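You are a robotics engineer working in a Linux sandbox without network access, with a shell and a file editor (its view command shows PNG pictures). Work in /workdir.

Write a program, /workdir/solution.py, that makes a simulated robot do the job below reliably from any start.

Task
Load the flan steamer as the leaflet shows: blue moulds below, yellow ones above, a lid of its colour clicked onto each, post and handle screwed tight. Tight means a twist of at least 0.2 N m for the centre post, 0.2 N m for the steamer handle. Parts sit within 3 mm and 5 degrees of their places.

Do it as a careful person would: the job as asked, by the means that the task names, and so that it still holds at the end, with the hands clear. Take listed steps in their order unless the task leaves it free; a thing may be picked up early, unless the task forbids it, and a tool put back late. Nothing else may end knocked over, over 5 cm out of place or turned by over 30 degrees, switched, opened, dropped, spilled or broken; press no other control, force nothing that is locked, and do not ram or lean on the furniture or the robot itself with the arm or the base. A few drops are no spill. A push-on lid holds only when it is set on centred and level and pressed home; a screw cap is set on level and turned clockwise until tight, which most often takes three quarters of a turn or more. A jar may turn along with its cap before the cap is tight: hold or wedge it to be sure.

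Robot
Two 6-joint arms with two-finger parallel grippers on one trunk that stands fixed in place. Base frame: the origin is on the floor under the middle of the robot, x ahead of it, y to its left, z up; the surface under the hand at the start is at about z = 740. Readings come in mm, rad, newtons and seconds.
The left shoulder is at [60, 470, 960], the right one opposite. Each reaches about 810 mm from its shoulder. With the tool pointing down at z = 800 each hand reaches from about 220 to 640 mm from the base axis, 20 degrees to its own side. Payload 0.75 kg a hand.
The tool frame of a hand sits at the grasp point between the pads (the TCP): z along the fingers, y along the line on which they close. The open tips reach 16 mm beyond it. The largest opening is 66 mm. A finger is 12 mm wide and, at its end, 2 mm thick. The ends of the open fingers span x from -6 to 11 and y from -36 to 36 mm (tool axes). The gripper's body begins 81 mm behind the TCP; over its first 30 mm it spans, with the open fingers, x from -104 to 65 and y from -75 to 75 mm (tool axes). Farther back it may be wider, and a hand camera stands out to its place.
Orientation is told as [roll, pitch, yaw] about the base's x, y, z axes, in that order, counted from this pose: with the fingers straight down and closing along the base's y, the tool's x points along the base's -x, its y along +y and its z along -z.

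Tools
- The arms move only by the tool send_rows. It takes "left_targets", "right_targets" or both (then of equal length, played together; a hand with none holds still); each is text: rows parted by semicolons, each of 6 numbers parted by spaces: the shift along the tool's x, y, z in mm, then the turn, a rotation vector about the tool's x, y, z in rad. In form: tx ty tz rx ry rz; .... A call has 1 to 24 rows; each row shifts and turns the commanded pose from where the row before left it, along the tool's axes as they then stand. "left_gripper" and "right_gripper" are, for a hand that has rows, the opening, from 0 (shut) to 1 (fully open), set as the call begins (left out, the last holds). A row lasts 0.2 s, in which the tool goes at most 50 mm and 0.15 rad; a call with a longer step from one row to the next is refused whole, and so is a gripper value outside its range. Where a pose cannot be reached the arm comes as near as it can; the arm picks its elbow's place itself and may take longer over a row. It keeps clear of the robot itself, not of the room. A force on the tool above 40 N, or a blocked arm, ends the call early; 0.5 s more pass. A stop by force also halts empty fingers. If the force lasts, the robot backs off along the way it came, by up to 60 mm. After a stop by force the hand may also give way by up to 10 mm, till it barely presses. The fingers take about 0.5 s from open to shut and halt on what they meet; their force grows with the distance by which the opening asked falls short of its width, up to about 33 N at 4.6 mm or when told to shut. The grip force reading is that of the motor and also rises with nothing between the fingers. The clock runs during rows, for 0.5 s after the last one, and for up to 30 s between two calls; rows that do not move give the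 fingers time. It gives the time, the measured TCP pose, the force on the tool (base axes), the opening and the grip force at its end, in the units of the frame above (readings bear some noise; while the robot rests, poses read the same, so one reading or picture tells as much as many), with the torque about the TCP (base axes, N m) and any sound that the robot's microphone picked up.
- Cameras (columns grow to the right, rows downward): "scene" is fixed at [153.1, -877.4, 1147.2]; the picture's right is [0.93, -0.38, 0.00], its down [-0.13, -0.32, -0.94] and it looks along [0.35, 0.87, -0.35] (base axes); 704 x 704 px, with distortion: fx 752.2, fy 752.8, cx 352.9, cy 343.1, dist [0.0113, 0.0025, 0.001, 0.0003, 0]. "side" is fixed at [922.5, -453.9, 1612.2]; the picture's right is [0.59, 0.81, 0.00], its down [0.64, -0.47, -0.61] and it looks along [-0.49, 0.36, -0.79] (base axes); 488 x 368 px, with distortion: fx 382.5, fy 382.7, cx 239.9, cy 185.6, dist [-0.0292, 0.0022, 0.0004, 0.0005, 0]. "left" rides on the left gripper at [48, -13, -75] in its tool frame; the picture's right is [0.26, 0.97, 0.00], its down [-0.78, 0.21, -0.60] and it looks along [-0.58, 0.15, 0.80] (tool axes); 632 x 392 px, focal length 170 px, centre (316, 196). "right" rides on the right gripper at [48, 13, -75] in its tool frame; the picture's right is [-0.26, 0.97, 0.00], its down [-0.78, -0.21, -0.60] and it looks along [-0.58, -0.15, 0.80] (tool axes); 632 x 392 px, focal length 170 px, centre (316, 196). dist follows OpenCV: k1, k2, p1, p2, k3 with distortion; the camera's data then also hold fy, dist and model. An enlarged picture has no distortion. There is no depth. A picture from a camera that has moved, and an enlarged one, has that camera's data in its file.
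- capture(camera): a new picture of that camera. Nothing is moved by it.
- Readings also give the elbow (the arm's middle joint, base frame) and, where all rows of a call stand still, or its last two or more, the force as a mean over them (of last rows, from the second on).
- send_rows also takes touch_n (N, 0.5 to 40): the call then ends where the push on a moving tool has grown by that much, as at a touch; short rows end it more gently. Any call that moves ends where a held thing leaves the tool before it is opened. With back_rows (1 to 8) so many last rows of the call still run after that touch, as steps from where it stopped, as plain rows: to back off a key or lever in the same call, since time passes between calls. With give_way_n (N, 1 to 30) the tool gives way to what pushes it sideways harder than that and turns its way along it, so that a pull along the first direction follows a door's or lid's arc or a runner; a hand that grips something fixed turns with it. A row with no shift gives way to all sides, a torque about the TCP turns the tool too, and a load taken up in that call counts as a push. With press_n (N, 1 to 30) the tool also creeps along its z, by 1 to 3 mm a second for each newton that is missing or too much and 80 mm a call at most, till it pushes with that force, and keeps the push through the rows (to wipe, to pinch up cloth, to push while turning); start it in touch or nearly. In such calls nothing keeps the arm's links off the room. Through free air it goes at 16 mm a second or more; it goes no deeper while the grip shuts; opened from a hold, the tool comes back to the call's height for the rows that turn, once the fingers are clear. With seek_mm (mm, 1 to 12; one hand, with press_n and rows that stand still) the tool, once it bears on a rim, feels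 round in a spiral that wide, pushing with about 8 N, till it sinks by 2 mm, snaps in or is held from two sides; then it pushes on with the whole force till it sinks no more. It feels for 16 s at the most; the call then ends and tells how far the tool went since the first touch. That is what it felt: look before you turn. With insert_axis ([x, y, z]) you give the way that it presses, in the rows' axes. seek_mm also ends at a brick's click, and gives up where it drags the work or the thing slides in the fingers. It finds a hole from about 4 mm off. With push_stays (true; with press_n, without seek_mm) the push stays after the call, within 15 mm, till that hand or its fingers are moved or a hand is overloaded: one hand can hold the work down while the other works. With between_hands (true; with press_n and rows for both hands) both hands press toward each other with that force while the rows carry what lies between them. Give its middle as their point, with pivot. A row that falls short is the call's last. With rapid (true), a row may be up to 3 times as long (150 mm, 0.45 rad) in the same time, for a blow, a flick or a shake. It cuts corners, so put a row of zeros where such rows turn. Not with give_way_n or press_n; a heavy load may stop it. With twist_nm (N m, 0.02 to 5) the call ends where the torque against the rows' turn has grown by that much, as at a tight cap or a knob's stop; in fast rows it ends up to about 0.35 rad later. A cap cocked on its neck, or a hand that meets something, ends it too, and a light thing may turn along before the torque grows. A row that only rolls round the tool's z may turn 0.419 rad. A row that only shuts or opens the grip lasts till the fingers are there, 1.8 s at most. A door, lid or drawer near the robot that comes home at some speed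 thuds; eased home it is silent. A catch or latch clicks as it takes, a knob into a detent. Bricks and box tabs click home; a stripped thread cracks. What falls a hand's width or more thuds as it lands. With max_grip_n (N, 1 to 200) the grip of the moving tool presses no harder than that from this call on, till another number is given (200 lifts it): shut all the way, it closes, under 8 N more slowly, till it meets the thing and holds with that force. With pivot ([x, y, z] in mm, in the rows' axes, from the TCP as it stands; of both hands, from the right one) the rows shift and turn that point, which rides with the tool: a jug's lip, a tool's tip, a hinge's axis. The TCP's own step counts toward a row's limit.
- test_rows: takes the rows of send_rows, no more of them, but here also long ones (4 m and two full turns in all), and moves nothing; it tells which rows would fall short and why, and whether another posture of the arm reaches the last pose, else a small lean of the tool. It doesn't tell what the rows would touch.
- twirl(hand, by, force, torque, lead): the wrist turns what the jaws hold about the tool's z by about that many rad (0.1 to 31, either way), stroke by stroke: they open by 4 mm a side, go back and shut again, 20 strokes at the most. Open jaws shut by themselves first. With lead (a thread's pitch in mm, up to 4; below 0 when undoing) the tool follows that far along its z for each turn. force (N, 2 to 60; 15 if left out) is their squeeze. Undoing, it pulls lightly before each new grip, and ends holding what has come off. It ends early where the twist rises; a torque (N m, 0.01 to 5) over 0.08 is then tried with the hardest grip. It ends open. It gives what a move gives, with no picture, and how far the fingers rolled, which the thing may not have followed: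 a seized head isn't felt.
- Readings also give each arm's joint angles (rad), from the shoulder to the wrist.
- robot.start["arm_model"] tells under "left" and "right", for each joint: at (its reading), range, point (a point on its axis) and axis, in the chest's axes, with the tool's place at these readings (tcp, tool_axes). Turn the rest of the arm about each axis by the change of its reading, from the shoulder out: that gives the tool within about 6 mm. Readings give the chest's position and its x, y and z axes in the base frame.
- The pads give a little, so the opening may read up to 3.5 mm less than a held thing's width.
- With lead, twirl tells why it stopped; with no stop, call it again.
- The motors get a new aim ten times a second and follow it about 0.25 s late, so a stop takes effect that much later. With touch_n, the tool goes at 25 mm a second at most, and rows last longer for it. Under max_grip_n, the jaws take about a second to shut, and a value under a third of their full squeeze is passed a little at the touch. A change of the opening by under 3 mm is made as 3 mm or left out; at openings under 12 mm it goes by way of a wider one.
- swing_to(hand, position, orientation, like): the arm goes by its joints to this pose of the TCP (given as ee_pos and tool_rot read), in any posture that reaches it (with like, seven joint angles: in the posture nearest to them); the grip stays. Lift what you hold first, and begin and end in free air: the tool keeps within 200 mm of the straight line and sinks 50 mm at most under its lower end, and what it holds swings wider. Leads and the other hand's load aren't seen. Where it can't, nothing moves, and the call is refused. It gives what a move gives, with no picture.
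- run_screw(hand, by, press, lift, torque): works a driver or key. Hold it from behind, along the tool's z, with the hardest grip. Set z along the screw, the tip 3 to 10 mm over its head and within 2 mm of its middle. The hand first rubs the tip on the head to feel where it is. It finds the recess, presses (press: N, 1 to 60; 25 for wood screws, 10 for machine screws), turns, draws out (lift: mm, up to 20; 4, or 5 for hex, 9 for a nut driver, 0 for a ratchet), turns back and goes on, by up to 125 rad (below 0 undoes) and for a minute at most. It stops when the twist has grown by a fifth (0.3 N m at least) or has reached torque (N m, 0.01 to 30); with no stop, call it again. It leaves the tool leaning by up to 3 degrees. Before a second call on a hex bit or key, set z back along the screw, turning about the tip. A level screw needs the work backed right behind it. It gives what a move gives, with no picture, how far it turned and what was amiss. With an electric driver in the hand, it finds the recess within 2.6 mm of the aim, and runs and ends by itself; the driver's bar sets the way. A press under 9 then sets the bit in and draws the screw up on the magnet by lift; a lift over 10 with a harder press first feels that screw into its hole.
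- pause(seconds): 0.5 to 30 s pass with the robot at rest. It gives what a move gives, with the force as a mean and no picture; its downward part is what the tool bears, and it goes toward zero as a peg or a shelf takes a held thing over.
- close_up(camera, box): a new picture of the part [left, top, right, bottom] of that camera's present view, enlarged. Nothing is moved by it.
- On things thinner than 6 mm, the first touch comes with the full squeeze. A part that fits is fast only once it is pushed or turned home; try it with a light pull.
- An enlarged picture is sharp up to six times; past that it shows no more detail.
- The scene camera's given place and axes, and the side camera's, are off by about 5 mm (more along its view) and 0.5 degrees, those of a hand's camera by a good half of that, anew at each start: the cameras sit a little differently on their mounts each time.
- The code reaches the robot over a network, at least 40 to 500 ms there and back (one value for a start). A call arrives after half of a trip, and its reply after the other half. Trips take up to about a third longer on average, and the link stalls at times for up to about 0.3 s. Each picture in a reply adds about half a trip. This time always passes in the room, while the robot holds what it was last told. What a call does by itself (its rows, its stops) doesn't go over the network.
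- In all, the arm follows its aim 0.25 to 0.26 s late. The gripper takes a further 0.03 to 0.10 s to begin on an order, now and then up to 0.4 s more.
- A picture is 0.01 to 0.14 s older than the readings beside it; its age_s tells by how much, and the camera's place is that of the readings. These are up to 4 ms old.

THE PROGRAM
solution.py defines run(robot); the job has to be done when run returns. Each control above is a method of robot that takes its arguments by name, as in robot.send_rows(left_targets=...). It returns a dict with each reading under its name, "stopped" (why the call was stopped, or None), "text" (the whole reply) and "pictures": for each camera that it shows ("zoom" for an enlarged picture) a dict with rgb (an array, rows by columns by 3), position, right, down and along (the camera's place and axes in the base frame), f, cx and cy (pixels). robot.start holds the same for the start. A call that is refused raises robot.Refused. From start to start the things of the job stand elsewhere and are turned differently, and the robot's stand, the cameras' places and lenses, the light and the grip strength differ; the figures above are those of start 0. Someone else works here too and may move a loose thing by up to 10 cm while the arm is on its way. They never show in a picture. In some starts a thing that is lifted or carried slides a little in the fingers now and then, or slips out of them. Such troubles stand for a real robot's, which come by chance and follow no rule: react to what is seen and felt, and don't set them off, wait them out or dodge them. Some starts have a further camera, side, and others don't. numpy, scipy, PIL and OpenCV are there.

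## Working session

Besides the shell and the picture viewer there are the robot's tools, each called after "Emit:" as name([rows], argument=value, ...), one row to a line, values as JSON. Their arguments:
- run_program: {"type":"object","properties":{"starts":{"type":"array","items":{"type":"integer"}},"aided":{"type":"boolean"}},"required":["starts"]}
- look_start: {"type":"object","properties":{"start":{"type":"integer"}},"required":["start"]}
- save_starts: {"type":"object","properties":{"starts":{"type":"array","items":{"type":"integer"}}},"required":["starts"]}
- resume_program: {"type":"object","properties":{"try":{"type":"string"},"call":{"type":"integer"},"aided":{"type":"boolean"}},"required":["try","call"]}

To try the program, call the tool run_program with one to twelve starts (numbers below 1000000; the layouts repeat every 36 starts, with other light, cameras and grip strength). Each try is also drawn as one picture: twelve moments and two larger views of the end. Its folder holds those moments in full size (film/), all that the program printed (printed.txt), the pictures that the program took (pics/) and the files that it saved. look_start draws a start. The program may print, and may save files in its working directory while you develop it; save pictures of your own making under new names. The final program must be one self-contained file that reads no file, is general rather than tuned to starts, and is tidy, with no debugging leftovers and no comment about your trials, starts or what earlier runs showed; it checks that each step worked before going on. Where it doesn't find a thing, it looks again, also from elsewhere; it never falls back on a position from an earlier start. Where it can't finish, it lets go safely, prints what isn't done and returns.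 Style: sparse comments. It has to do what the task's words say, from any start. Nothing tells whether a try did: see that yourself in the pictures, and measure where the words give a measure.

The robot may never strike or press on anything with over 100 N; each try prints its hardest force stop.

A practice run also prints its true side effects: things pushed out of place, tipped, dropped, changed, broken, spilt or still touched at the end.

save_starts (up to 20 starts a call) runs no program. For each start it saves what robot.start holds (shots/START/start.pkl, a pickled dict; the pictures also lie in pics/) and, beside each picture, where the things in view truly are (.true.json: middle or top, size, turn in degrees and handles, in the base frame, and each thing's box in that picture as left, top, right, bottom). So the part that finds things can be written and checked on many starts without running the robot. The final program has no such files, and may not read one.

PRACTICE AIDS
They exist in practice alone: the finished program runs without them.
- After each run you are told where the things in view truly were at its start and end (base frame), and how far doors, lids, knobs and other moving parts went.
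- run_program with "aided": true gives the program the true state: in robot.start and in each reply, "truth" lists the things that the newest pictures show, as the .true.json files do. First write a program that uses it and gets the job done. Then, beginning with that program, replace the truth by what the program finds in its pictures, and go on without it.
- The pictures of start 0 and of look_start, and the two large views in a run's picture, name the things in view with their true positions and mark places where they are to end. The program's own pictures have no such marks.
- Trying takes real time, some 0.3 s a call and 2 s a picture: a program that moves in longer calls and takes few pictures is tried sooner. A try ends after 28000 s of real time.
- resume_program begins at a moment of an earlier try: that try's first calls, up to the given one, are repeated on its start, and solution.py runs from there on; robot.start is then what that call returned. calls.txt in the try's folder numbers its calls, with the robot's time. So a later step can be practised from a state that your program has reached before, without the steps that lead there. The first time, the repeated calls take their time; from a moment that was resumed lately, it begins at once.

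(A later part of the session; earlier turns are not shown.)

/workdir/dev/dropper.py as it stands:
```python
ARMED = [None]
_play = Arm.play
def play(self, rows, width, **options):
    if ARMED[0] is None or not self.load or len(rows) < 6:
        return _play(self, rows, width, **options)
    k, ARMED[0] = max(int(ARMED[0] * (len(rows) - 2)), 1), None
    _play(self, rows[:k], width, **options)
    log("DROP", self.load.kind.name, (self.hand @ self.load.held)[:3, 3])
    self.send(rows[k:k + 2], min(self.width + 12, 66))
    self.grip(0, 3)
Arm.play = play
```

```bash
cd /workdir/dev; ls; wc -l p1_vision.py p2_arm.py p3_task.py p4_job.py full.py build.py dry.py dropper.py; cat build.py; cat full.py
```

```text
an3.py
an3b.pkl
an3b.py
an4.py
b1.py
b2.py
base0.py
build.py
bundle.py
d_.py
dbg.py
dropper.py
dry.py
e.py
e1.py
e2.py
e3.py
e4.py
e5.py
ed.py
f1.py
f2.py
full.py
g1.py
g2.py
g3.py
g4.py
g5.py
g6.py
geo1.py
geo2.py
geo3.py
geo4.py
geo5.py
geo5b.py
h1.py
h2.py
h3.py
hb.py
hd.py
hooks.py
k1.py
kin.py
layouts.py
lg.sh
lying.pkl
m.png
m1.png
m2.png
mont.py
ms.py
o1.txt
o2.txt
old_p3.py
p1_v2.py
p1_vision.py
p2_arm.py
p3_task.py
p3_v1.py
p3_v2.py
p4_job.py
p4_v2.py
play.py
plot.py
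rackposes.pkl
rc.py
rf.py
rr.py
s1.py
t1.py
t2.py
t3.py
t4.py
t5.py
t6.py
x1.py
x2.py
x3.py
x4.py
x5.py
x6.py
x7.py
x8.py
x9.py
xlib.py
  411 p1_vision.py
  318 p2_arm.py
  463 p3_task.py
  558 p4_job.py
   26 full.py
   10 build.py
   44 dry.py
   11 dropper.py
 1841 total
import sys,re
final='final' in sys.argv; extra=[a for a in sys.argv[1:] if a.endswith('.py')]
rd=lambda f:open('/workdir/dev/'+f).read()
s=rd('p1_vision.py')+rd('p2_arm.py')+rd('p3_task.py')+rd('p4_job.py')
if final: s=''.join(l for l in s.splitlines(True) if not l.rstrip().endswith('#D'))
else: s+='\n\n'+rd('dbg.py')+rd('hooks.py')+''.join('\n\n'+rd(e) for e in extra)
for a in sys.argv[1:]:
    if a.endswith('.pkl'):
        import base64,zlib; s+='\nSTATE = %r\n'%base64.b64encode(zlib.compress(open(a,'rb').read()))
compile(s,'solution.py','exec'); open('/workdir/solution.py','w').write(s); print(len(s.splitlines()),'lines')
def compare(job, reply):
    T = reply.get('truth', [])
    for t in job.things:
        c = apply(t.pose, [0, 0, t.shape.height / 2]); u = min(T, key=lambda u: apart(u['centre'], c)) if T else None
        log('THING', t.kind.name, t.at, 'yaw %.1f' % (yaw_of(t.pose) / DEG), *((u['name'], c - u['centre']) if u and apart(u['centre'], c) < 45 else ()))
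_log, TROUBLES = log, []
def log(*a, **k):
    _log(*a, **k)
    if a[0] == "TROUBLE":
        TROUBLES.append(str(a[1])[:28])
        if TROUBLES[-6:].count(TROUBLES[-1]) >= 4 and "slipped" not in TROUBLES[-1] + str(a[1]): raise SystemExit
_mark = mark
def mark(job, name):
    if name == "finding the parts": compare(job, job.robot.start)
    log("TRUTH", *["%s(%.1f %.1f %.1f y%.1f t%.1f)" % (t["name"].split()[-1], t["centre"][0], t["centre"][1], t["foot_top_z"][0], t["yaw"], t["tilt"]) for t in job.robot.seen if apart(t["centre"], job.pan.at) < 100])
    _mark(job, name)
    if "STOP" in globals() and STOP(job): raise SystemExit
def run(robot):
    job = restore(robot) if "STATE" in globals() else Job(Counted(robot))
    try:
        undone = job.work()
    except SystemExit:
        return print("stopped")
    job.withdraw()
    r = snap(job.robot, "end", job.pan.at + [0, 0, 100], 260)
    print(f"Not done: {undone}" if undone else "The steamer is loaded.", "t", job.left.reply["time"], "calls", job.robot.calls)
```

```bash
cd /workdir/dev; cat p1_vision.py
```

```text
"""Loads the flan steamer: racks, moulds, lids, centre post and handle. Lengths in mm, angles in rad."""
from itertools import chain

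import cv2
import numpy as np
from numpy.linalg import inv

UP = np.array([0.0, 0.0, 1.0])
TABLE = 740.0
DEG = np.pi / 180


# ---------------------------------------------------------------- geometry

def rot(vector):
    return cv2.Rodrigues(np.asarray(vector, float))[0]


def rotvec(R):
    skew = np.array([R[2, 1] - R[1, 2], R[0, 2] - R[2, 0], R[1, 0] - R[0, 1]]) / 2
    sine, cosine = np.linalg.norm(skew), (np.trace(R) - 1) / 2
    if sine < 1e-6:
        return skew if cosine > 0 else cv2.Rodrigues(np.ascontiguousarray(R))[0].ravel()
    return skew / sine * np.arctan2(sine, cosine)


def frame(position=(0, 0, 0), R=np.eye(3)):
    T = np.eye(4)
    T[:3, :3], T[:3, 3] = R, position
    return T


def upright(position, yaw=0.0):
    return frame(position, rot([0, 0, yaw]))


def apply(T, points):
    return np.asarray(points, float) @ T[:3, :3].T + T[:3, 3]


def nudged(T, step):
    return frame(T[:3, 3] + step[:3], rot(step[3:]) @ T[:3, :3])


def difference(A, B):
    return np.r_[A[:3, 3] - B[:3, 3], rotvec(A[:3, :3] @ B[:3, :3].T)]


def raised(T, height):
    return frame(T[:3, 3] + height * UP, T[:3, :3])


def orthonormal(M):
    u, _, v = np.linalg.svd(np.asarray(M, float))
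    return u @ v


def polar(radius, angle, z=0.0):
    return np.array([radius * np.cos(angle), radius * np.sin(angle), z])


def wrap(angle, period=2 * np.pi):
    return (angle + period / 2) % period - period / 2


def yaw_of(T):
    return np.arctan2(T[1, 0] - T[0, 1], T[0, 0] + T[1, 1])


def lean_of(T):
    return np.arccos(np.clip(T[2, 2], -1, 1))


def apart(a, b):
    return float(np.hypot(a[0] - b[0], a[1] - b[1]))


# ---------------------------------------------------------------- shapes of the parts

# Look of each material: log(R/G), log(B/G), and darkness.
LOOKS = {"table": (0.33, -0.30, 0), "blue": (-0.62, 0.55, 0), "yellow": (0.22, -1.35, 0), "red": (0.95, -0.1, 0),
         "cream": (0.07, -0.12, 0), "steel": (0.04, -0.05, 0), "dark": (0.03, -0.03, -1.1),
         "cocoa": (0.32, -0.28, 0), "custard": (0.11, -0.45, 0), "mirror": (0.2, -0.2, 0)}
MATERIALS = list(LOOKS)
LOOK = np.array(list(LOOKS.values()))
MIRROR = MATERIALS.index("mirror")


class Shape:
    """Turned solids; a profile lists r, z, material, r, z, material, ..., r, z. `slack`: how far they are from round."""

    def __init__(self, *profiles, slack=0.4):
        faces, self.slack = [], slack
        for centre, p in profiles:
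            faces += [(*centre[:2], p[i], p[i + 1], p[i + 3], p[i + 4], MATERIALS.index(p[i + 2]))
                      for i in range(0, len(p) - 2, 3)]
        self.faces = np.array(faces, float)
        circles = np.unique(np.r_[self.faces[:, [0, 1, 2, 3]], self.faces[:, [0, 1, 4, 5]]], axis=0)
        self.circles = circles[circles[:, 2] > 0]
        self.radius = (np.hypot(self.circles[:, 0], self.circles[:, 1]) + self.circles[:, 2]).max()
        self.height = self.faces[:, [3, 5]].max()
        self.outline = np.array([polar(r, a, z) for x, y, r, z in self.circles if x == y == 0
                                 for a in np.linspace(0, 2 * np.pi, 24 if r > 40 else 12, endpoint=False)])

    def cast(self, eye, rays):
        """Distance to the first face that each ray meets, and its material."""
        cx, cy, r0, z0, r1, z1, material = self.faces.T
        dx, dy, dz = rays.T[:, :, None]
        ox, oy, flat = eye[0] - cx, eye[1] - cy, z0 == z1
        slope = (r1 - r0) / np.where(flat, 1, z1 - z0)
        re = r0 + slope * (eye[2] - z0)
        with np.errstate(all="ignore"):
            a = dx * dx + dy * dy - (slope * dz) ** 2
            b = ox * dx + oy * dy - re * slope * dz
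            root = np.sqrt(b * b - a * (ox * ox + oy * oy - re * re))
            t = (z0 - eye[2]) / dz
            r = np.hypot(ox + t * dx, oy + t * dy)
            best = np.where(flat & (t > 0) & ((r - r0) * (r - r1) <= 0), t, np.inf)
            for t in ((-b - root) / a, (-b + root) / a):
                z = eye[2] + t * dz
                best = np.where(~flat & (t > 0) & ((z - z0) * (z - z1) <= 0) & (t < best), t, best)
        return best.min(1), material[best.argmin(1)].astype(int)

    def contours(self, eye, spacing):
        """Points and tangents on all circles and on the outlines of all cones."""
        points, tangents = [], []
        for cx, cy, r, z in self.circles:
            a = np.linspace(0, 2 * np.pi, int(np.clip(2 * np.pi * r / spacing, 10, 130)), endpoint=False)
            points.append(np.c_[cx + r * np.cos(a), cy + r * np.sin(a), np.full(len(a), z)])
            tangents.append(np.c_[-np.sin(a), np.cos(a), 0 * a])
        for cx, cy, r0, z0, r1, z1, _ in self.faces:
            if z1 - z0 < 2 * spacing:
                continue
            cosine = (r0 + (r1 - r0) / (z1 - z0) * (eye[2] - z0)) / max(apart(eye, (cx, cy)), 1e-6)
            if abs(cosine) < 1:
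                for a in np.arctan2(eye[1] - cy, eye[0] - cx) + np.arccos(cosine) * np.array([-1, 1]):
                    low, high = polar(r0, a, z0) + [cx, cy, 0], polar(r1, a, z1) + [cx, cy, 0]
                    n = int((z1 - z0) / spacing)
                    points.append(low + (np.arange(n)[:, None] + 0.5) / n * (high - low))
                    tangents.append(np.tile((high - low) / np.linalg.norm(high - low), (n, 1)))
        return np.concatenate(points), np.concatenate(tangents)


AXIS = (0, 0)
RING_RADIUS, PLATE, HUB = 52.0, 3.0, 20.0
BOSS, POST_HEAD, STUD, MOULD_HEIGHT = 18.0, 68.0, 31.0, 45.0
RINGS = [polar(RING_RADIUS, a * DEG, PLATE) for a in (0, 120, 240)]
HOLES = [polar(r, (a + b) * DEG, PLATE) for a in (60, 180, 300)
         for r, b in ((35, 0), (52, 0), (69, 0), (69, 13), (69, -13))]
PAN = Shape((AXIS, (88, 0, "red", 97, 6, "red", 97, 23, "red", 96, 24, "red", 91.7, 24, "red", 91, 6, "cream",
                    24, 6, "mirror", 22, BOSS, "steel", 4, BOSS, "mirror", 4, 47.8, "mirror", 3, 49, "steel", 0, 49)))
RACK = Shape((AXIS, (82, 0.8, "mirror", 82, PLATE, "steel", 11, PLATE, "steel", 11, HUB, "steel", 0, HUB)),
             *[(c, (27.5, PLATE, "steel", 27.5, 9, "steel", 24.8, 9, "steel", 24.3, PLATE)) for c in RINGS],
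             *[(c, (3.9, PLATE + 0.05, "dark", 0, PLATE + 0.05)) for c in HOLES])
MOULDS = {colour: Shape((AXIS, (0, 0, colour, 21, 0, colour, 22.6, 2, colour, 27.6, 42.4, "mirror", 28, 42.4, "mirror",
                                28, MOULD_HEIGHT, "steel", 26.4, MOULD_HEIGHT, filling, 25.5, 36, filling, 0, 36)))
          for colour, filling in (("blue", "cocoa"), ("yellow", "custard"))}
LIDS = {colour: Shape((AXIS, (0, 0, colour, 31.3, 0, colour, 31.3, 5.8, colour, 30.4, 8.6, colour, 7, 10.5, "dark",
                              8.5, 22.5, "dark", 6.6, 24.9, "dark", 0, 24.9))) for colour in ("blue", "yellow")}
POST = Shape((AXIS, (9, 0, "mirror", 9, 52, "mirror", 14.7, 52, "mirror", 14.7, 67, "steel", 14.2, POST_HEAD, "steel",
                     4, POST_HEAD, "mirror", 4, 98, "mirror", 3, 99, "steel", 0, 99)))
HANDLE = Shape((AXIS, (9, 0, "mirror", 9, 49.5, "dark", 9.5, 49.5, "dark", 17.7, 56.3, "dark", 17.7, 70, "dark",
                       12.4, 75, "dark", 0, 76)), slack=0.9)
STAND = Shape(*[((x, 0), (30, 0, "table", 30, 14, "table", 4, 14, "mirror", 4, 28, "steel", 0, 28)) for x in (0, 81)])


# ---------------------------------------------------------------- pictures

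WORK_AREA = np.array([[255, -520], [820, 760]])
HUES = {"red": lambda red, blue, light: (red + blue > 0.25) & (red > 0.4),
        "blue": lambda red, blue, light: red - blue < -0.02,
        "yellow": lambda red, blue, light: red + blue < -0.17,
        "grey": lambda red, blue, light: (np.abs(red - blue - 0.15) < 0.17) & (light > -0.45),
        "dark": lambda red, blue, light: (np.abs(red - blue - 0.25) < 0.3) & (light < -0.45),
        "wood": lambda red, blue, light: np.hypot(red - 0.33, blue + 0.3) < 0.17,
        "pine": lambda red, blue, light: (red + blue < -0.05) & (red - blue > 0.45) & (light > 0)}


class View:
    """One picture with its camera's pose; `hidden` are convex clouds of points that block it."""

    def __init__(self, picture, pose, hidden=()):
        self.pose, self.f = pose, picture["f"]
        self.centre = np.array([picture["cx"], picture["cy"]])
        self.rgb = cv2.GaussianBlur(np.asarray(picture["rgb"], np.float32), (0, 0), 0.6)
        log = np.log(cv2.GaussianBlur(self.rgb, (0, 0), 0.6) + 12)
        self.look = np.dstack([log[..., 0] - log[..., 1], log[..., 2] - log[..., 1], log.max(2)])
        self.size, self.plain = np.array(self.rgb.shape[1::-1]), None
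        self.free = np.ones(self.rgb.shape[:2], np.uint8)
        for cloud in hidden:
            cv2.fillConvexPoly(self.free, cv2.convexHull(self.project(cloud).astype(np.int32)), 0)
        self.free = cv2.erode(self.free, np.ones((9, 9), np.uint8), borderValue=0)

    def project(self, points):
        local = apply(inv(self.pose), points)
        return local[:, :2] / np.maximum(local[:, 2:], 3) * self.f + self.centre

    def rays(self, uv):
        rays = np.c_[(uv - self.centre) / self.f, np.ones(len(uv))] @ self.pose[:3, :3].T
        return rays / np.linalg.norm(rays, axis=1)[:, None]

    def sees(self, points):
        uv = np.clip(self.project(points), 0, self.size - 1).round().astype(int)
        return (self.free[uv[:, 1], uv[:, 0]] > 0) & (apply(inv(self.pose), points)[:, 2] > 15)

    def scale(self, point):
        """Pixels per mm at a point."""
        return self.f / np.linalg.norm(point - self.pose[:3, 3])

    def sample(self, image, points):
        uv = np.clip(self.project(points), 0, self.size - 1).round().astype(int)
        return image[uv[:, 1], uv[:, 0]] * self.sees(points)

    def tinted(self, hue):
        """Which pixels have this hue, with the table's wood as the measure of light and colour cast."""
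        if self.plain is None:
            points = np.c_[np.mgrid[280:680:8, -440:640:8].reshape(2, -1).T, np.full(50 * 135, TABLE)]
            uv = self.project(points[self.sees(points)]).round().astype(int)
            wood = self.look[uv[:, 1], uv[:, 0]]
            wood = wood[np.abs(wood[:, :2] - LOOK[0, :2]).max(1) < 0.2]
            cast = np.median(wood, axis=0) - LOOK[0] if len(wood) > 20 else [0, 0, np.median(self.look[..., 2])]
            self.plain = np.moveaxis(self.look - cast, 2, 0)
        return HUES[hue](*self.plain)

    def blobs(self, hue, radii, height, known):
        """Middles of rings or discs of the hue at this height, other than the known clouds; best first."""
        mask = self.tinted(hue).astype(np.float32)
        for cloud in known:
            if self.sees(cloud).any():
                cv2.fillConvexPoly(mask, cv2.convexHull(self.project(cloud).astype(np.int32)), 0)
        (x0, y0), (x1, y1) = WORK_AREA + [[-120], [120]]
        cells = np.mgrid[x0:x1:3, y0:y1:3]
        points = np.c_[cells.reshape(2, -1).T, np.full(cells[0].size, height)]
        plan = self.sample(mask, points).reshape(cells[0].shape).astype(np.float32)
        r = np.hypot(*np.mgrid[-135:136:3, -135:136:3])
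        inside, outside = (r >= radii[0]) & (r <= radii[1]), (r > radii[1] + 8) & (r < radii[1] + 30)
        score = cv2.GaussianBlur(cv2.filter2D(plan, -1, inside / inside.sum() - outside / outside.sum()), (0, 0), 2)
        peaks = (score >= cv2.dilate(score, np.ones((int(radii[1] / 1.5) | 1,) * 2, np.uint8))) & (score > 0.08)
        points = points[peaks.ravel()][np.argsort(-score[peaks])]
        return points[((points[:, :2] > WORK_AREA[0]) & (points[:, :2] < WORK_AREA[1])).all(1)]

    def cast(self, uv, bodies):
        rays = self.rays(uv)
        depth, material = np.full(len(uv), np.inf), np.zeros(len(uv), int)
        for shape, pose in bodies:
            eye, local = apply(inv(pose), self.pose[:3, 3]), rays @ pose[:3, :3]
            miss = np.linalg.norm(np.cross(local, [0, 0, shape.height / 2] - eye), axis=1)
            near = np.flatnonzero(miss < np.hypot(shape.radius, shape.height / 2))
            if len(near):
                d, m = shape.cast(eye, local[near])
                material[near] = np.where(d < depth[near], m, material[near])
                depth[near] = np.minimum(d, depth[near])
        return depth, material

    def edges(self, bodies, others=()):
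        """The bodies' visible edges: points, normals in the picture, and the change of look across them."""
        points, tangents, eye = [], [], self.pose[:3, 3]
        for shape, pose in bodies:
            p, t = shape.contours(apply(inv(pose), eye), max(4 / self.scale(pose[:3, 3]), 1.2))
            points.append(apply(pose, p))
            tangents.append(t @ pose[:3, :3].T)
        points, tangents = np.concatenate(points), np.concatenate(tangents)
        seen = self.sees(points)
        points, tangents = points[seen], tangents[seen]
        uv = self.project(points)
        normals = (self.project(points + 0.1 * tangents) - uv)[:, ::-1] * [1, -1]
        normals /= np.linalg.norm(normals, axis=1)[:, None] + 1e-9
        depth, material = self.cast(np.r_[uv + 0.35 * normals, uv - 0.35 * normals], [*bodies, *others])
        depth, (outer, inner) = depth.reshape(2, -1), material.reshape(2, -1)
        change = LOOK[outer] - LOOK[inner]
        faint = np.linalg.norm(change, axis=1) < 0.3
        change[faint] = 0
        keep = (np.abs(depth.min(0) - np.linalg.norm(points - eye, axis=1)) < 2 + 4 / self.scale(bodies[0][1][:3, 3]))
        keep &= (outer != inner) & (~faint | (outer == MIRROR) | (inner == MIRROR))
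        return points[keep], normals[keep], change[keep]

    def across(self, image, uv, normals, offsets):
        at = (uv[:, None] + normals[:, None] * offsets[..., None]).astype(np.float32)
        return cv2.remap(image, at[..., 0], at[..., 1], cv2.INTER_LINEAR, borderMode=cv2.BORDER_REPLICATE)

    def responses(self, uv, normals, change, reach):
        """How well the picture matches each edge at whole pixels from -reach to reach; 1 is as expected."""
        look = self.across(self.look, uv, normals, np.arange(-reach - 1.5, reach + 2))
        step = look[:, 3:] - look[:, :-3]
        strength = (change ** 2).sum(1)[:, None]
        signed = np.einsum("ntc,nc->nt", step, change) / np.maximum(strength, 1e-6)
        plain = np.linalg.norm(step, axis=2)
        return np.where(strength > 0, signed + 0.5 * np.tanh(plain / 0.5) * (signed > -0.1), np.tanh(plain / 0.4))

    def match(self, uv, normals, change, reach):
        """Offset of the best match along each normal, nan where there is none."""
        response = self.responses(uv, normals, change, reach + 1)
        mid, t = response[:, 1:-1], np.arange(-reach, reach + 1)
        peak = (mid >= response[:, :-2]) & (mid >= response[:, 2:]) & (mid > 0.25)
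        score = peak * np.sqrt(np.clip(mid, 0, 1.5)) * np.exp(-(t / reach) ** 2)
        offsets = t[score.argmax(1)][:, None] + np.arange(-2, 2.1, 0.5)
        slope = (np.diff(self.across(self.rgb, uv, normals, offsets), axis=1) ** 2).sum(2) + 1e-3
        found = (slope * (offsets[:, 1:] - 0.25)).sum(1) / slope.sum(1)
        return np.where(peak.any(1), found, np.nan)

    def jacobian(self, points, normals, centre):
        """Pixels along each normal per shift, and per turn about the centre."""
        local = apply(inv(self.pose), points)
        slope = np.c_[normals, -(normals * local[:, :2]).sum(1) / local[:, 2]] * (self.f / local[:, 2:])
        slope = slope @ self.pose[:3, :3].T
        return np.c_[slope, np.cross(points - centre, slope)]


class Fit:
    """Where a rigid group of bodies really stands in a view, starting from a guess of its pose.

    `spread` is how far the guess may be off (mm across, mm up, rad of lean, rad of yaw); `search` widens the
    first step by so many mm, `search_yaw` by so many rad."""

    def __init__(self, view, pose, parts, others=(), spread=(5, 3, 0.03, 0.03), search=0.0, search_yaw=0.0):
        self.view, self.pose, self.parts, self.others = view, pose, parts, others
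        self.share, self.count, self.information = 0.0, 0, np.zeros((6, 6))
        self.prior = np.diag(1 / np.array(spread, float)[[0, 0, 1, 2, 2, 3]] ** 2)
        if search:
            self.search(search, search_yaw)
        if search > 15 or search_yaw:
            self.search(max(5, search / 7), min(search_yaw, 0.05))
        guess = self.pose
        for reaches in ((7, 5, 4), (2.5, 1.5), (1.0, 0.6, 0.6))[search <= 15:]:
            self.refine(guess, reaches)

    def edges(self):
        return self.view.edges([(shape, self.pose @ place) for shape, place in self.parts], self.others)

    def search(self, span, turn):
        points, normals, change = self.edges()
        if len(points) < 12:
            return
        some = np.unique(np.linspace(0, len(points) - 1, 260).astype(int))
        points, normals, change = points[some], normals[some], change[some]
        view, centre = self.view, self.pose[:3, 3]
        step = max(span / 16, 1.2 / view.scale(centre), 0.7)
        ticks = np.arange(-round(span / step), round(span / step) + 1) * step
        shifts = np.array([(x, y, 0) for x in ticks for y in ticks if np.hypot(x, y) <= span + step / 2])
        width = max(1.5, 0.75 * step * view.scale(centre))
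        look = cv2.GaussianBlur(view.look, (0, 0), width / 2) if width > 1.6 else view.look
        strength, best = (change ** 2).sum(1), (-np.inf, None)
        for yaw in np.linspace(-turn, turn, 2 * int(np.ceil(turn / max(0.035, span / 700))) + 1):
            R = rot((self.pose[:3, 2] if lean_of(self.pose) < 35 * DEG else UP) * yaw)
            moved = ((points - centre) @ R.T + centre + shifts[:, None]).reshape(-1, 3)
            uv = view.project(moved).reshape(len(shifts), -1, 2)
            a, b = (cv2.remap(look, (uv + s * width * normals).astype(np.float32), None, cv2.INTER_LINEAR,
                              borderMode=cv2.BORDER_REPLICATE) for s in (1, -1))
            signed = np.clip(np.einsum("snc,nc->sn", a - b, change) / np.maximum(strength, 1e-6), -0.3, 0.8)
            score = np.where(strength > 0, signed, np.minimum(np.linalg.norm(a - b, axis=2), 0.3))
            score = (score * view.sees(moved).reshape(len(shifts), -1)).sum(1)
            if score.max() > best[0]:
                best = score.max(), frame(centre + shifts[score.argmax()], R @ self.pose[:3, :3])
        self.pose = best[1]

    def refine(self, guess, reaches):
        points, normals, change = self.edges()
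        self.share, self.count = 0.0, len(points)
        if self.count < 12:
            return
        view, local = self.view, apply(inv(self.pose), points)
        scale = view.scale(points.mean(0))
        weight = np.where(change.any(1), 1, 0.4) * min(1, 40 / self.count) / 0.35 ** 2
        slack = max(1.5, self.parts[0][0].slack * scale)
        for reach in reaches:
            reach = int(np.clip(np.ceil(reach * scale), np.ceil(slack), 14))
            uv = view.project(apply(self.pose, local))
            offsets = view.match(uv, normals, change, reach)
            found = ~np.isnan(offsets)
            targets = uv + np.nan_to_num(offsets)[:, None] * normals
            for softness in np.maximum(reach / np.array([2, 3, 5]), 0.7 * slack):
                points = apply(self.pose, local)
                error = ((targets - view.project(points)) * normals).sum(1)
                J = view.jacobian(points, normals, self.pose[:3, 3])
                w = weight * found / (1 + (error / softness) ** 2) ** 2
                self.information = J.T * w @ J
                step = np.linalg.solve(self.information + self.prior,
                                       J.T @ (w * error) - self.prior @ difference(self.pose, guess))
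                self.pose = nudged(self.pose, step)
        self.share = float(np.average(found & (np.abs(error) < slack), weights=weight))

    def mismatch(self):
        """The area in which blue or yellow is seen where it shouldn't be, or is missing, over the bodies' own."""
        view, bodies = self.view, [(shape, self.pose @ place) for shape, place in self.parts]
        uv = view.project(np.concatenate([apply(pose, shape.outline) for shape, pose in bodies]))
        pad = 0.15 * np.ptp(uv, axis=0)
        uv = np.array(np.meshgrid(*np.linspace(uv.min(0) - pad, uv.max(0) + pad, 26).T)).reshape(2, -1).T
        u, v = np.clip(uv, 0, view.size - 1).astype(int).T
        material, free = np.array(MATERIALS)[view.cast(uv, [*bodies, *self.others])[1]], view.free[v, u] > 0
        wrong = (view.tinted("blue")[v, u] & (material != "blue")
                 | view.tinted("yellow")[v, u] & ~np.isin(material, ["yellow", "custard"])
                 | view.tinted("wood")[v, u] & np.isin(material, ["blue", "yellow"]))
        return (wrong & free).sum() / max((np.isfinite(view.cast(uv, bodies)[0]) & free).sum(), 1)

    def good(self, share=0.55, count=25):
        return self.share >= share and self.count >= count


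def best_of(fits, enough):
    """The best of the fits, which are made one by one until one is good enough."""
    best = None
    for fit in fits:
        best = fit if best is None or fit.share > best.share else best
        if best.share > enough:
            break
    return best


def alone(shape):
    return [(shape, np.eye(4))]
```

```bash
cd /workdir/dev; cat p2_arm.py
```

```text
# ---------------------------------------------------------------- the arms

TIP = np.array([3.5, 0.0, 16.0])
FULL_WIDTH, WRIST, REACH = 66.0, 200.0, 590.0
JOINTS = [0, 1, 3, 4, 5, 6]
STIFFNESS = np.array([43, 250, 227, 10, 37, 10]) * 1e3
DOWN = np.diag([-1.0, 1.0, -1.0])


class Trouble(Exception):
    """A step went wrong and has to be taken again."""


class Stopped(Trouble):
    """The robot ended a move by itself."""


def tool_axes(azimuth, tilt):
    """Fingers down, then tilted outward about the line on which they close."""
    return rot([0, 0, azimuth]) @ rot([0, -tilt, 0]) @ DOWN


def azimuth_of(hand):
    return np.arctan2(-hand[0, 1], hand[1, 1])


def finger(side, width, heights=(0, 45, 62)):
    return TIP + [(x, side * (width / 2 + y), -h) for h in heights for x in (-4.8 - 0.34 * h, 4.8 + 0.21 * h)
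                  for y in (0.09 * h, 2.4 + 0.4 * h)]


def blinds(width):
    """The parts of the hand that its camera sees, as convex clouds."""
    root = ((17, -32), (24, -38), (28, -47), (28, -70), (-26, -70), (-22, -45))
    return [*(finger(side, width) for side in (1, -1)), block((-32, -76, -68), (20, 76, -68), 200),
            *(np.array([(x, side * (width / 2 + y), z) for x, z in root for y in (8, 27)]) for side in (1, -1))]


def block(low, high, step=16):
    axes = [np.linspace(a, b, int(np.ceil((b - a) / step)) + 1) for a, b in zip(low, high)]
    return np.array(np.meshgrid(*axes)).reshape(3, -1).T


HAND_BODY = np.r_[block((-32, -76, -102), (28, 76, -68)), block((28, -25, -92), (65, 25, -62)),
                  block((-110, -25, -138), (-32, 25, -88), 26), block((-33, -36, -230), (33, 36, -102), 33)]


def hand_cloud(width):
    heights = np.arange(0, 80, 8)
    return np.r_[HAND_BODY, finger(1, width, heights), finger(-1, width, heights)]


def blend(A, B, part):
    return nudged(A, part * difference(B, A))


class Arm:
    """One arm. `hand` is its true pose, from the joint readings and their offsets as learnt from pictures."""

    def __init__(self, robot, name):
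        self.robot, self.name, self.side = robot, name, 1 if name == "left" else -1
        start, model = robot.start, robot.start["arm_model"][name]
        chest = frame(start["chest position"], orthonormal(np.transpose(start["chest axes"])))
        self.home, self.limits = np.array(model["at"])[JOINTS], np.array(model["range"])[JOINTS]
        self.points = apply(chest, model["point"])[JOINTS]
        self.axes = np.array(model["axis"])[JOINTS] @ chest[:3, :3].T
        self.axes /= np.linalg.norm(self.axes, axis=1)[:, None]
        self.tool = chest @ frame(model["tcp"], orthonormal(np.transpose(model["tool_axes"])))
        self.shoulder = self.points[1]
        self.offsets, self.variance = np.zeros(6), np.diag(np.array([5, 12, 12, 50, 50, 40]) ** 2 * 1e-6)
        self.extra_lag, self.origin = np.zeros((2, 6)), np.zeros(3)
        self.load, self.snapped = None, False
        self.take(start)
        self.aim = self.q.copy()
        s = self.side
        self.mount = frame((48.1, -12.85 * s, -75), orthonormal(
            [[0.2562 * s, -0.7758, -0.5767], [0.9666, 0.2057 * s, 0.1527 * s], [0, -0.5966, 0.8025]]))

    def take(self, reply):
        self.reply = reply
        self.q = np.array(reply[self.name + "_joint angles"])[JOINTS]
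        self.width = reply[self.name + "_width"]
        self.snapped |= any(sound in str(reply.get("heard")) for sound in ("snap", "click"))
        record(self, reply)  #D
        return reply

    @property
    def hand(self):
        return self.fk(self.q + self.offsets)

    def chain(self, q):
        T, axes, points = np.eye(4), [], []
        for axis, point, angle in zip(self.axes, self.points, q - self.home):
            axes.append(T[:3, :3] @ axis)
            points.append(apply(T, point))
            R = rot(axis * angle)
            T = T @ frame(point - R @ point, R)
        return T @ self.tool, np.array(axes), np.array(points)

    def fk(self, q):
        return self.chain(q)[0]

    def jacobian(self, q, point):
        _, axes, points = self.chain(q)
        return np.r_[np.cross(axes, point - points).T, axes.T]

    def ik(self, goal, q):
        """Joint readings at which the hand truly has this pose, or None."""
        q = q + self.offsets
        for _ in range(30):
            pose = self.fk(q)
            step = np.linalg.lstsq(self.jacobian(q, pose[:3, 3]), difference(goal, pose), rcond=None)[0]
            q = q + step / max(1, np.abs(step).max() / 0.3)
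            if np.abs(step).max() < 1e-4:
                return q - self.offsets
        return None

    def allows(self, q, margin):
        """Whether the joints keep this share of their margins from the limits and from a straight or twisted wrist."""
        room = np.ptp(self.limits, axis=1) / 2 - margin * np.array([0.14, 0.025, 0.14, 0.14, 0.14, 0.14])
        return (q is not None and q[4] > 0.15 + 0.15 * margin and abs(q[3]) < 1.8 - 0.5 * margin
                and (np.abs(q - self.limits.mean(1)) < room).all())

    def stretch(self, goal):
        return np.linalg.norm(goal[:3, 3] - WRIST * goal[:3, 2] - self.shoulder)

    def posture(self, goal):
        bearing = self.bearing(goal[:3, 3] - WRIST * goal[:3, 2])
        guess = np.array([-self.side * bearing, 0.5, 1.3, 0, 1.2, self.side * wrap(azimuth_of(goal) - bearing)])
        return self.ik(goal, guess)

    def reaches(self, goal, extra=0):
        """With a load in hand, less is kept in reserve than for a plan."""
        return (self.stretch(goal) <= min(REACH + extra + 9 * bool(self.load), REACH + 11)
                and self.allows(self.posture(goal), 0.6 if self.load else 1))

    def forearm(self, hand):
        """Points under the forearm, taken as level."""
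        wrist = hand[:3, 3] - WRIST * hand[:3, 2]
        return np.array([wrist - polar(back, self.bearing(wrist), 45) for back in range(0, 200, 30)])

    def shift(self, by):
        self.points, self.shoulder, self.origin = self.points + by, self.shoulder + by, self.origin + by
        self.tool = frame(by) @ self.tool

    def bearing(self, point):
        return np.arctan2(point[1] - self.shoulder[1], point[0] - self.shoulder[0])

    def calibrate(self, fit, height):
        """Learns the joints' offsets from a thing known to stand level at this height; gives the change of pose."""
        before, pose = self.hand, fit.pose
        H = self.jacobian(self.q + self.offsets, pose[:3, 3])[2:5]
        noise = np.linalg.inv(fit.information + fit.prior)[2:5, 2:5] * 4 + np.diag([2.0, 0.006, 0.006]) ** 2
        error = np.array([height - pose[2, 3], pose[1, 2], -pose[0, 2]])
        gain = self.variance @ H.T @ np.linalg.inv(H @ self.variance @ H.T + noise)
        self.offsets = self.offsets + gain @ error
        self.variance = (np.eye(6) - gain @ H) @ self.variance + np.diag([0, 0.3, 0.3, 0.6, 0.6, 0.3]) ** 2 * 1e-6
        return self.hand @ inv(before)

    def find_mount(self, picture):
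        """Corrects the camera's place on the hand by the outlines of the fingertips; tells if they were seen."""
        view, lines = View(picture, self.mount), []
        for side in (1, -1):
            corner = finger(side, self.width, (0, 34))
            for a, b, n in ((7, 3, 30), (2, 0, 12), (0, 4, 30)):
                along = np.linspace(0.1, 0.9, n)[:, None] * (corner[b] - corner[a])
                lines.append(np.c_[corner[a] + along, np.tile(side * (corner[a] - corner[b]), (n, 1))])
        points, tangents = np.hsplit(np.concatenate(lines), 2)
        normals = (view.project(points + 1e-3 * tangents) - view.project(points))[:, ::-1] * [1, -1]
        normals /= np.linalg.norm(normals, axis=1)[:, None]
        shifts, scale = block([-14] * 3, [14] * 3, 1.4), view.scale(TIP)
        uv = view.project((points[::3] + shifts[:, None]).reshape(-1, 3)).reshape(len(shifts), -1, 2)
        outside, inside = (cv2.remap(view.look[..., 2], (uv + s * scale * normals[::3]).astype(np.float32), None,
                                     cv2.INTER_LINEAR, borderMode=cv2.BORDER_REPLICATE) for s in (1.4, -1.4))
        eye, prior = self.mount[:3, 3], np.diag(1 / np.array([6, 6, 6, 0.008, 0.008, 0.008]) ** 2)
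        change = np.r_[shifts[np.minimum(outside - inside, 0.6).sum(1).argmax()], 0, 0, 0]
        for reach in (2.5, 1.5, 1, 1, 1):
            reach, moved = int(np.ceil(reach * scale)), apply(nudged(frame(eye), change), points - eye)
            offsets = view.match(view.project(moved), normals, np.tile(UP, (len(points), 1)), reach)
            weight = np.nan_to_num(2 / (1 + (2 * offsets / reach) ** 2) ** 2)
            J = view.jacobian(moved, normals, eye + change[:3])
            change += np.linalg.solve(J.T * weight @ J + prior, J.T @ np.nan_to_num(weight * offsets) - prior @ change)
        seen = np.mean(np.abs(offsets) < 0.4 * scale) > 0.65
        log("mount", self.name, change * [1, 1, 1, 57, 57, 57], np.mean(np.abs(offsets) < 0.4 * scale))  #D
        if seen:
            self.mount = frame(eye) @ inv(nudged(frame(eye), change)) @ self.mount
        return seen

    def view(self, points=None):
        """A picture of the hand's camera, enlarged to show the given points."""
        camera, zoom = self.hand @ self.mount, 1
        lens = self.robot.start["pictures"][self.name]
        size = np.array(lens["rgb"].shape[1::-1])
        if points is not None:
            local = apply(inv(camera), points)
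            uv = np.clip(local[:, :2] / np.maximum(local[:, 2:], 3) * lens["f"] + [lens["cx"], lens["cy"]], 0, size)
            zoom = min((size / (np.ptp(uv, axis=0) + 10)).min(), 5.5)
        if zoom > 1.2:
            half = size / zoom / 2
            middle = np.clip((uv.min(0) + uv.max(0)) / 2, half, size - half)
            box = [int(round(v)) for v in (*(middle - half), *(middle + half))]
            picture = self.robot.close_up(camera=self.name, box=box)["pictures"]["zoom"]
        else:
            picture = self.robot.capture(camera=self.name)["pictures"][self.name]
        return View(picture, camera, [apply(self.hand, cloud) for cloud in blinds(self.width)])

    def lag(self, q, rising):
        """How far each joint's command lies from the joint, as friction and weight hold it back."""
        lever = apart(self.chain(q)[2][4], self.shoulder)
        up, down = [4.5, -0.016 * lever, -2, 2.5, 3, 5], [-4.5, -0.07 * lever, -19, -2.5, -3, -5]
        return np.where(rising, up, down) * 1e-3 + np.where(rising, self.extra_lag[1], self.extra_lag[0])

    def sync(self, q=None):
        """Sets the commanded pose outright, which rows then count from."""
        q = self.q if q is None else q
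        aim = q + (self.lag(q, True) + self.lag(q, False)) / 2
        pose = frame(-self.origin) @ self.fk(aim)
        R = pose[:3, :3] @ DOWN
        angles = [np.arctan2(R[2, 1], R[2, 2]), -np.arcsin(R[2, 0]), np.arctan2(R[1, 0], R[0, 0])]
        reply = self.robot.swing_to(hand=self.name, position=pose[:3, 3].tolist(),
                                    orientation=[float(a) for a in angles], like=np.insert(q, 2, 0).tolist())
        self.aim = aim
        self.take(reply)

    def untwist(self):
        """Takes an arm that has got into a bad posture up into free air and swings it into an easy one."""
        for _ in range(int(max(TABLE + 300 - self.hand[2, 3], 0) / 40)):
            rows = "%.2f %.2f %.2f 0 0 0" % tuple(40 * UP @ self.hand[:3, :3])
            self.take(self.robot.send_rows(**{self.name + "_targets": rows}))
        bearing = self.bearing(self.hand[:3, 3])
        self.sync(self.posture(frame(self.shoulder + polar(400, bearing, 80), tool_axes(bearing, 0))))

    def send(self, rows, width=None, **options):
        if width is not None:
            options[self.name + "_gripper"] = float(np.clip(width / FULL_WIDTH, 0, 1))
        options[self.name + "_targets"] = "; ".join(" ".join(f"{v:.5f}" for v in row) for row in rows)
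        reply = self.take(self.robot.send_rows(**options))
        if reply["stopped"]:
            self.aim = self.q.copy()
        if self.load and self.width < 0.6 * self.load.kind.width:
            raise Trouble(f"the {self.load.kind.name} slipped out of the fingers")
        if reply["stopped"] and "torque" not in str(reply["stopped"]):
            raise Stopped(f"the {self.name} hand was {reply['stopped']}")
        if "out of reach" in reply["text"]:
            raise Stopped(f"the {self.name} hand fell short")
        return reply

    def play(self, rows, width, **options):
        """Sends any number of rows; tells whether all were run."""
        return not any(self.send(rows[k:k + 24], width, **options)["stopped"] for k in range(0, len(rows), 24))

    def grip(self, width, rows=1, **options):
        return self.send(np.zeros((rows, 6)), width, **options)

    def path(self, goals, pace):
        """Joint readings along straight lines through the goals, one for each row, or None."""
        path, pose = [self.q], self.hand
        for goal in goals:
            step = difference(goal, pose)
            n = int(np.ceil(max(np.linalg.norm(step[:3]) / pace, np.linalg.norm(step[3:]) / 0.14, 1)))
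            parts = [*np.arange(n + 1) / n]
            while len(parts) > 1:
                q = self.ik(blend(pose, goal, parts[1]), path[-1])
                if q is not None and np.abs(q - path[-1]).max() > 0.25 and parts[1] - parts[0] > 0.1 / n:
                    parts.insert(1, (parts[0] + parts[1]) / 2)
                elif self.allows(q, 0.1):
                    path, parts = [*path, q], parts[1:]
                else:
                    return None
            pose = goal
        return path[1:]

    def move(self, *goals, pace=40.0, focus=TIP, width=None, free=True, **options):
        """Moves through the goals, placing the point `focus` of the hand as exactly as the joints allow."""
        path = self.path(goals, pace)
        if path is None:
            raise Trouble(f"the {self.name} hand can't reach {goals[-1][:3, 3].round()}")
        # The wrist's joints stick and slip, so small turns are left out and the others make up for them.
        idle = np.abs(np.array(path) - self.q).max(0) < [0, 0, 0, 0.01, 0.01, 0.015]
        for q in path:
            J = self.jacobian(q + self.offsets, apply(self.fk(q + self.offsets), focus))[:3]
            q[:3] += np.linalg.solve(J[:, :3], J @ (idle * (q - self.q)))
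            q[idle] = self.q[idle]
        at, first, rows, rising, moved = self.q.copy(), self.q, [], np.zeros(6, bool), np.zeros(6)
        for q in path:
            going = np.abs(q - at) > 0.0009
            moved = np.where(going & (rising != (q > at)), 0, moved) + going * np.abs(q - at)
            rising, at = np.where(going, q > at, rising), np.where(going, q, at)
            aim = np.where(going, q + self.lag(q, rising), self.aim)
            rows += self.rows(self.fk(self.aim), self.fk(aim))
            self.aim = aim
        if self.play(rows + [np.zeros(6)], width, **options) and free:
            miss = np.clip(at - self.q, -0.012, 0.012) * np.where(moved > 0.012, 0.35, 0.1 * (moved > 0))
            self.extra_lag += miss * np.where([~rising, rising], 1, 0.25)
        log("  move", self.name[0], len(rows), apply(self.hand, focus) - apply(goals[-1], focus), "dq", ((self.q - at) * 1e3).round(), "by", ((at - first) * 1e3).round(), "F", self.reply[self.name + "_wrist_force"], level=2)  #D

    def roll(self, angle, width=None, pace=0.41, **options):
        """Turns the last joint alone; clockwise from above for a hand that points down."""
        n = int(abs(angle) / pace) + 1
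        self.aim = self.aim - [0, 0, 0, 0, 0, self.side * angle]
        self.play([[0, 0, 0, 0, 0, angle / n]] * n + [np.zeros(6)], width, **options)

    def push(self, force, focus=TIP, rows=3):
        """Bears on what the point `focus` of the hand touches with this force, by the joints' own springiness."""
        torque = force @ self.jacobian(self.q + self.offsets, apply(self.hand, focus))[:3]
        rising, falling = self.lag(self.q, True), self.lag(self.q, False)
        share = 0.5 + 0.5 * np.tanh(torque / STIFFNESS / 0.02)
        aim = self.q + share * rising + (1 - share) * falling + torque / STIFFNESS
        rows, self.aim = self.rows(self.fk(self.aim), self.fk(aim), rows), aim
        return self.send(rows)

    @staticmethod
    def rows(A, B, least=1):
        step = difference(B, A)
        n = max(int(max(np.linalg.norm(step[:3]) / 49.5, np.linalg.norm(step[3:]) / 0.148)) + 1, least)
        return [(step.reshape(2, 3) @ blend(A, B, k / n)[:3, :3]).ravel() / n for k in range(n)]
```

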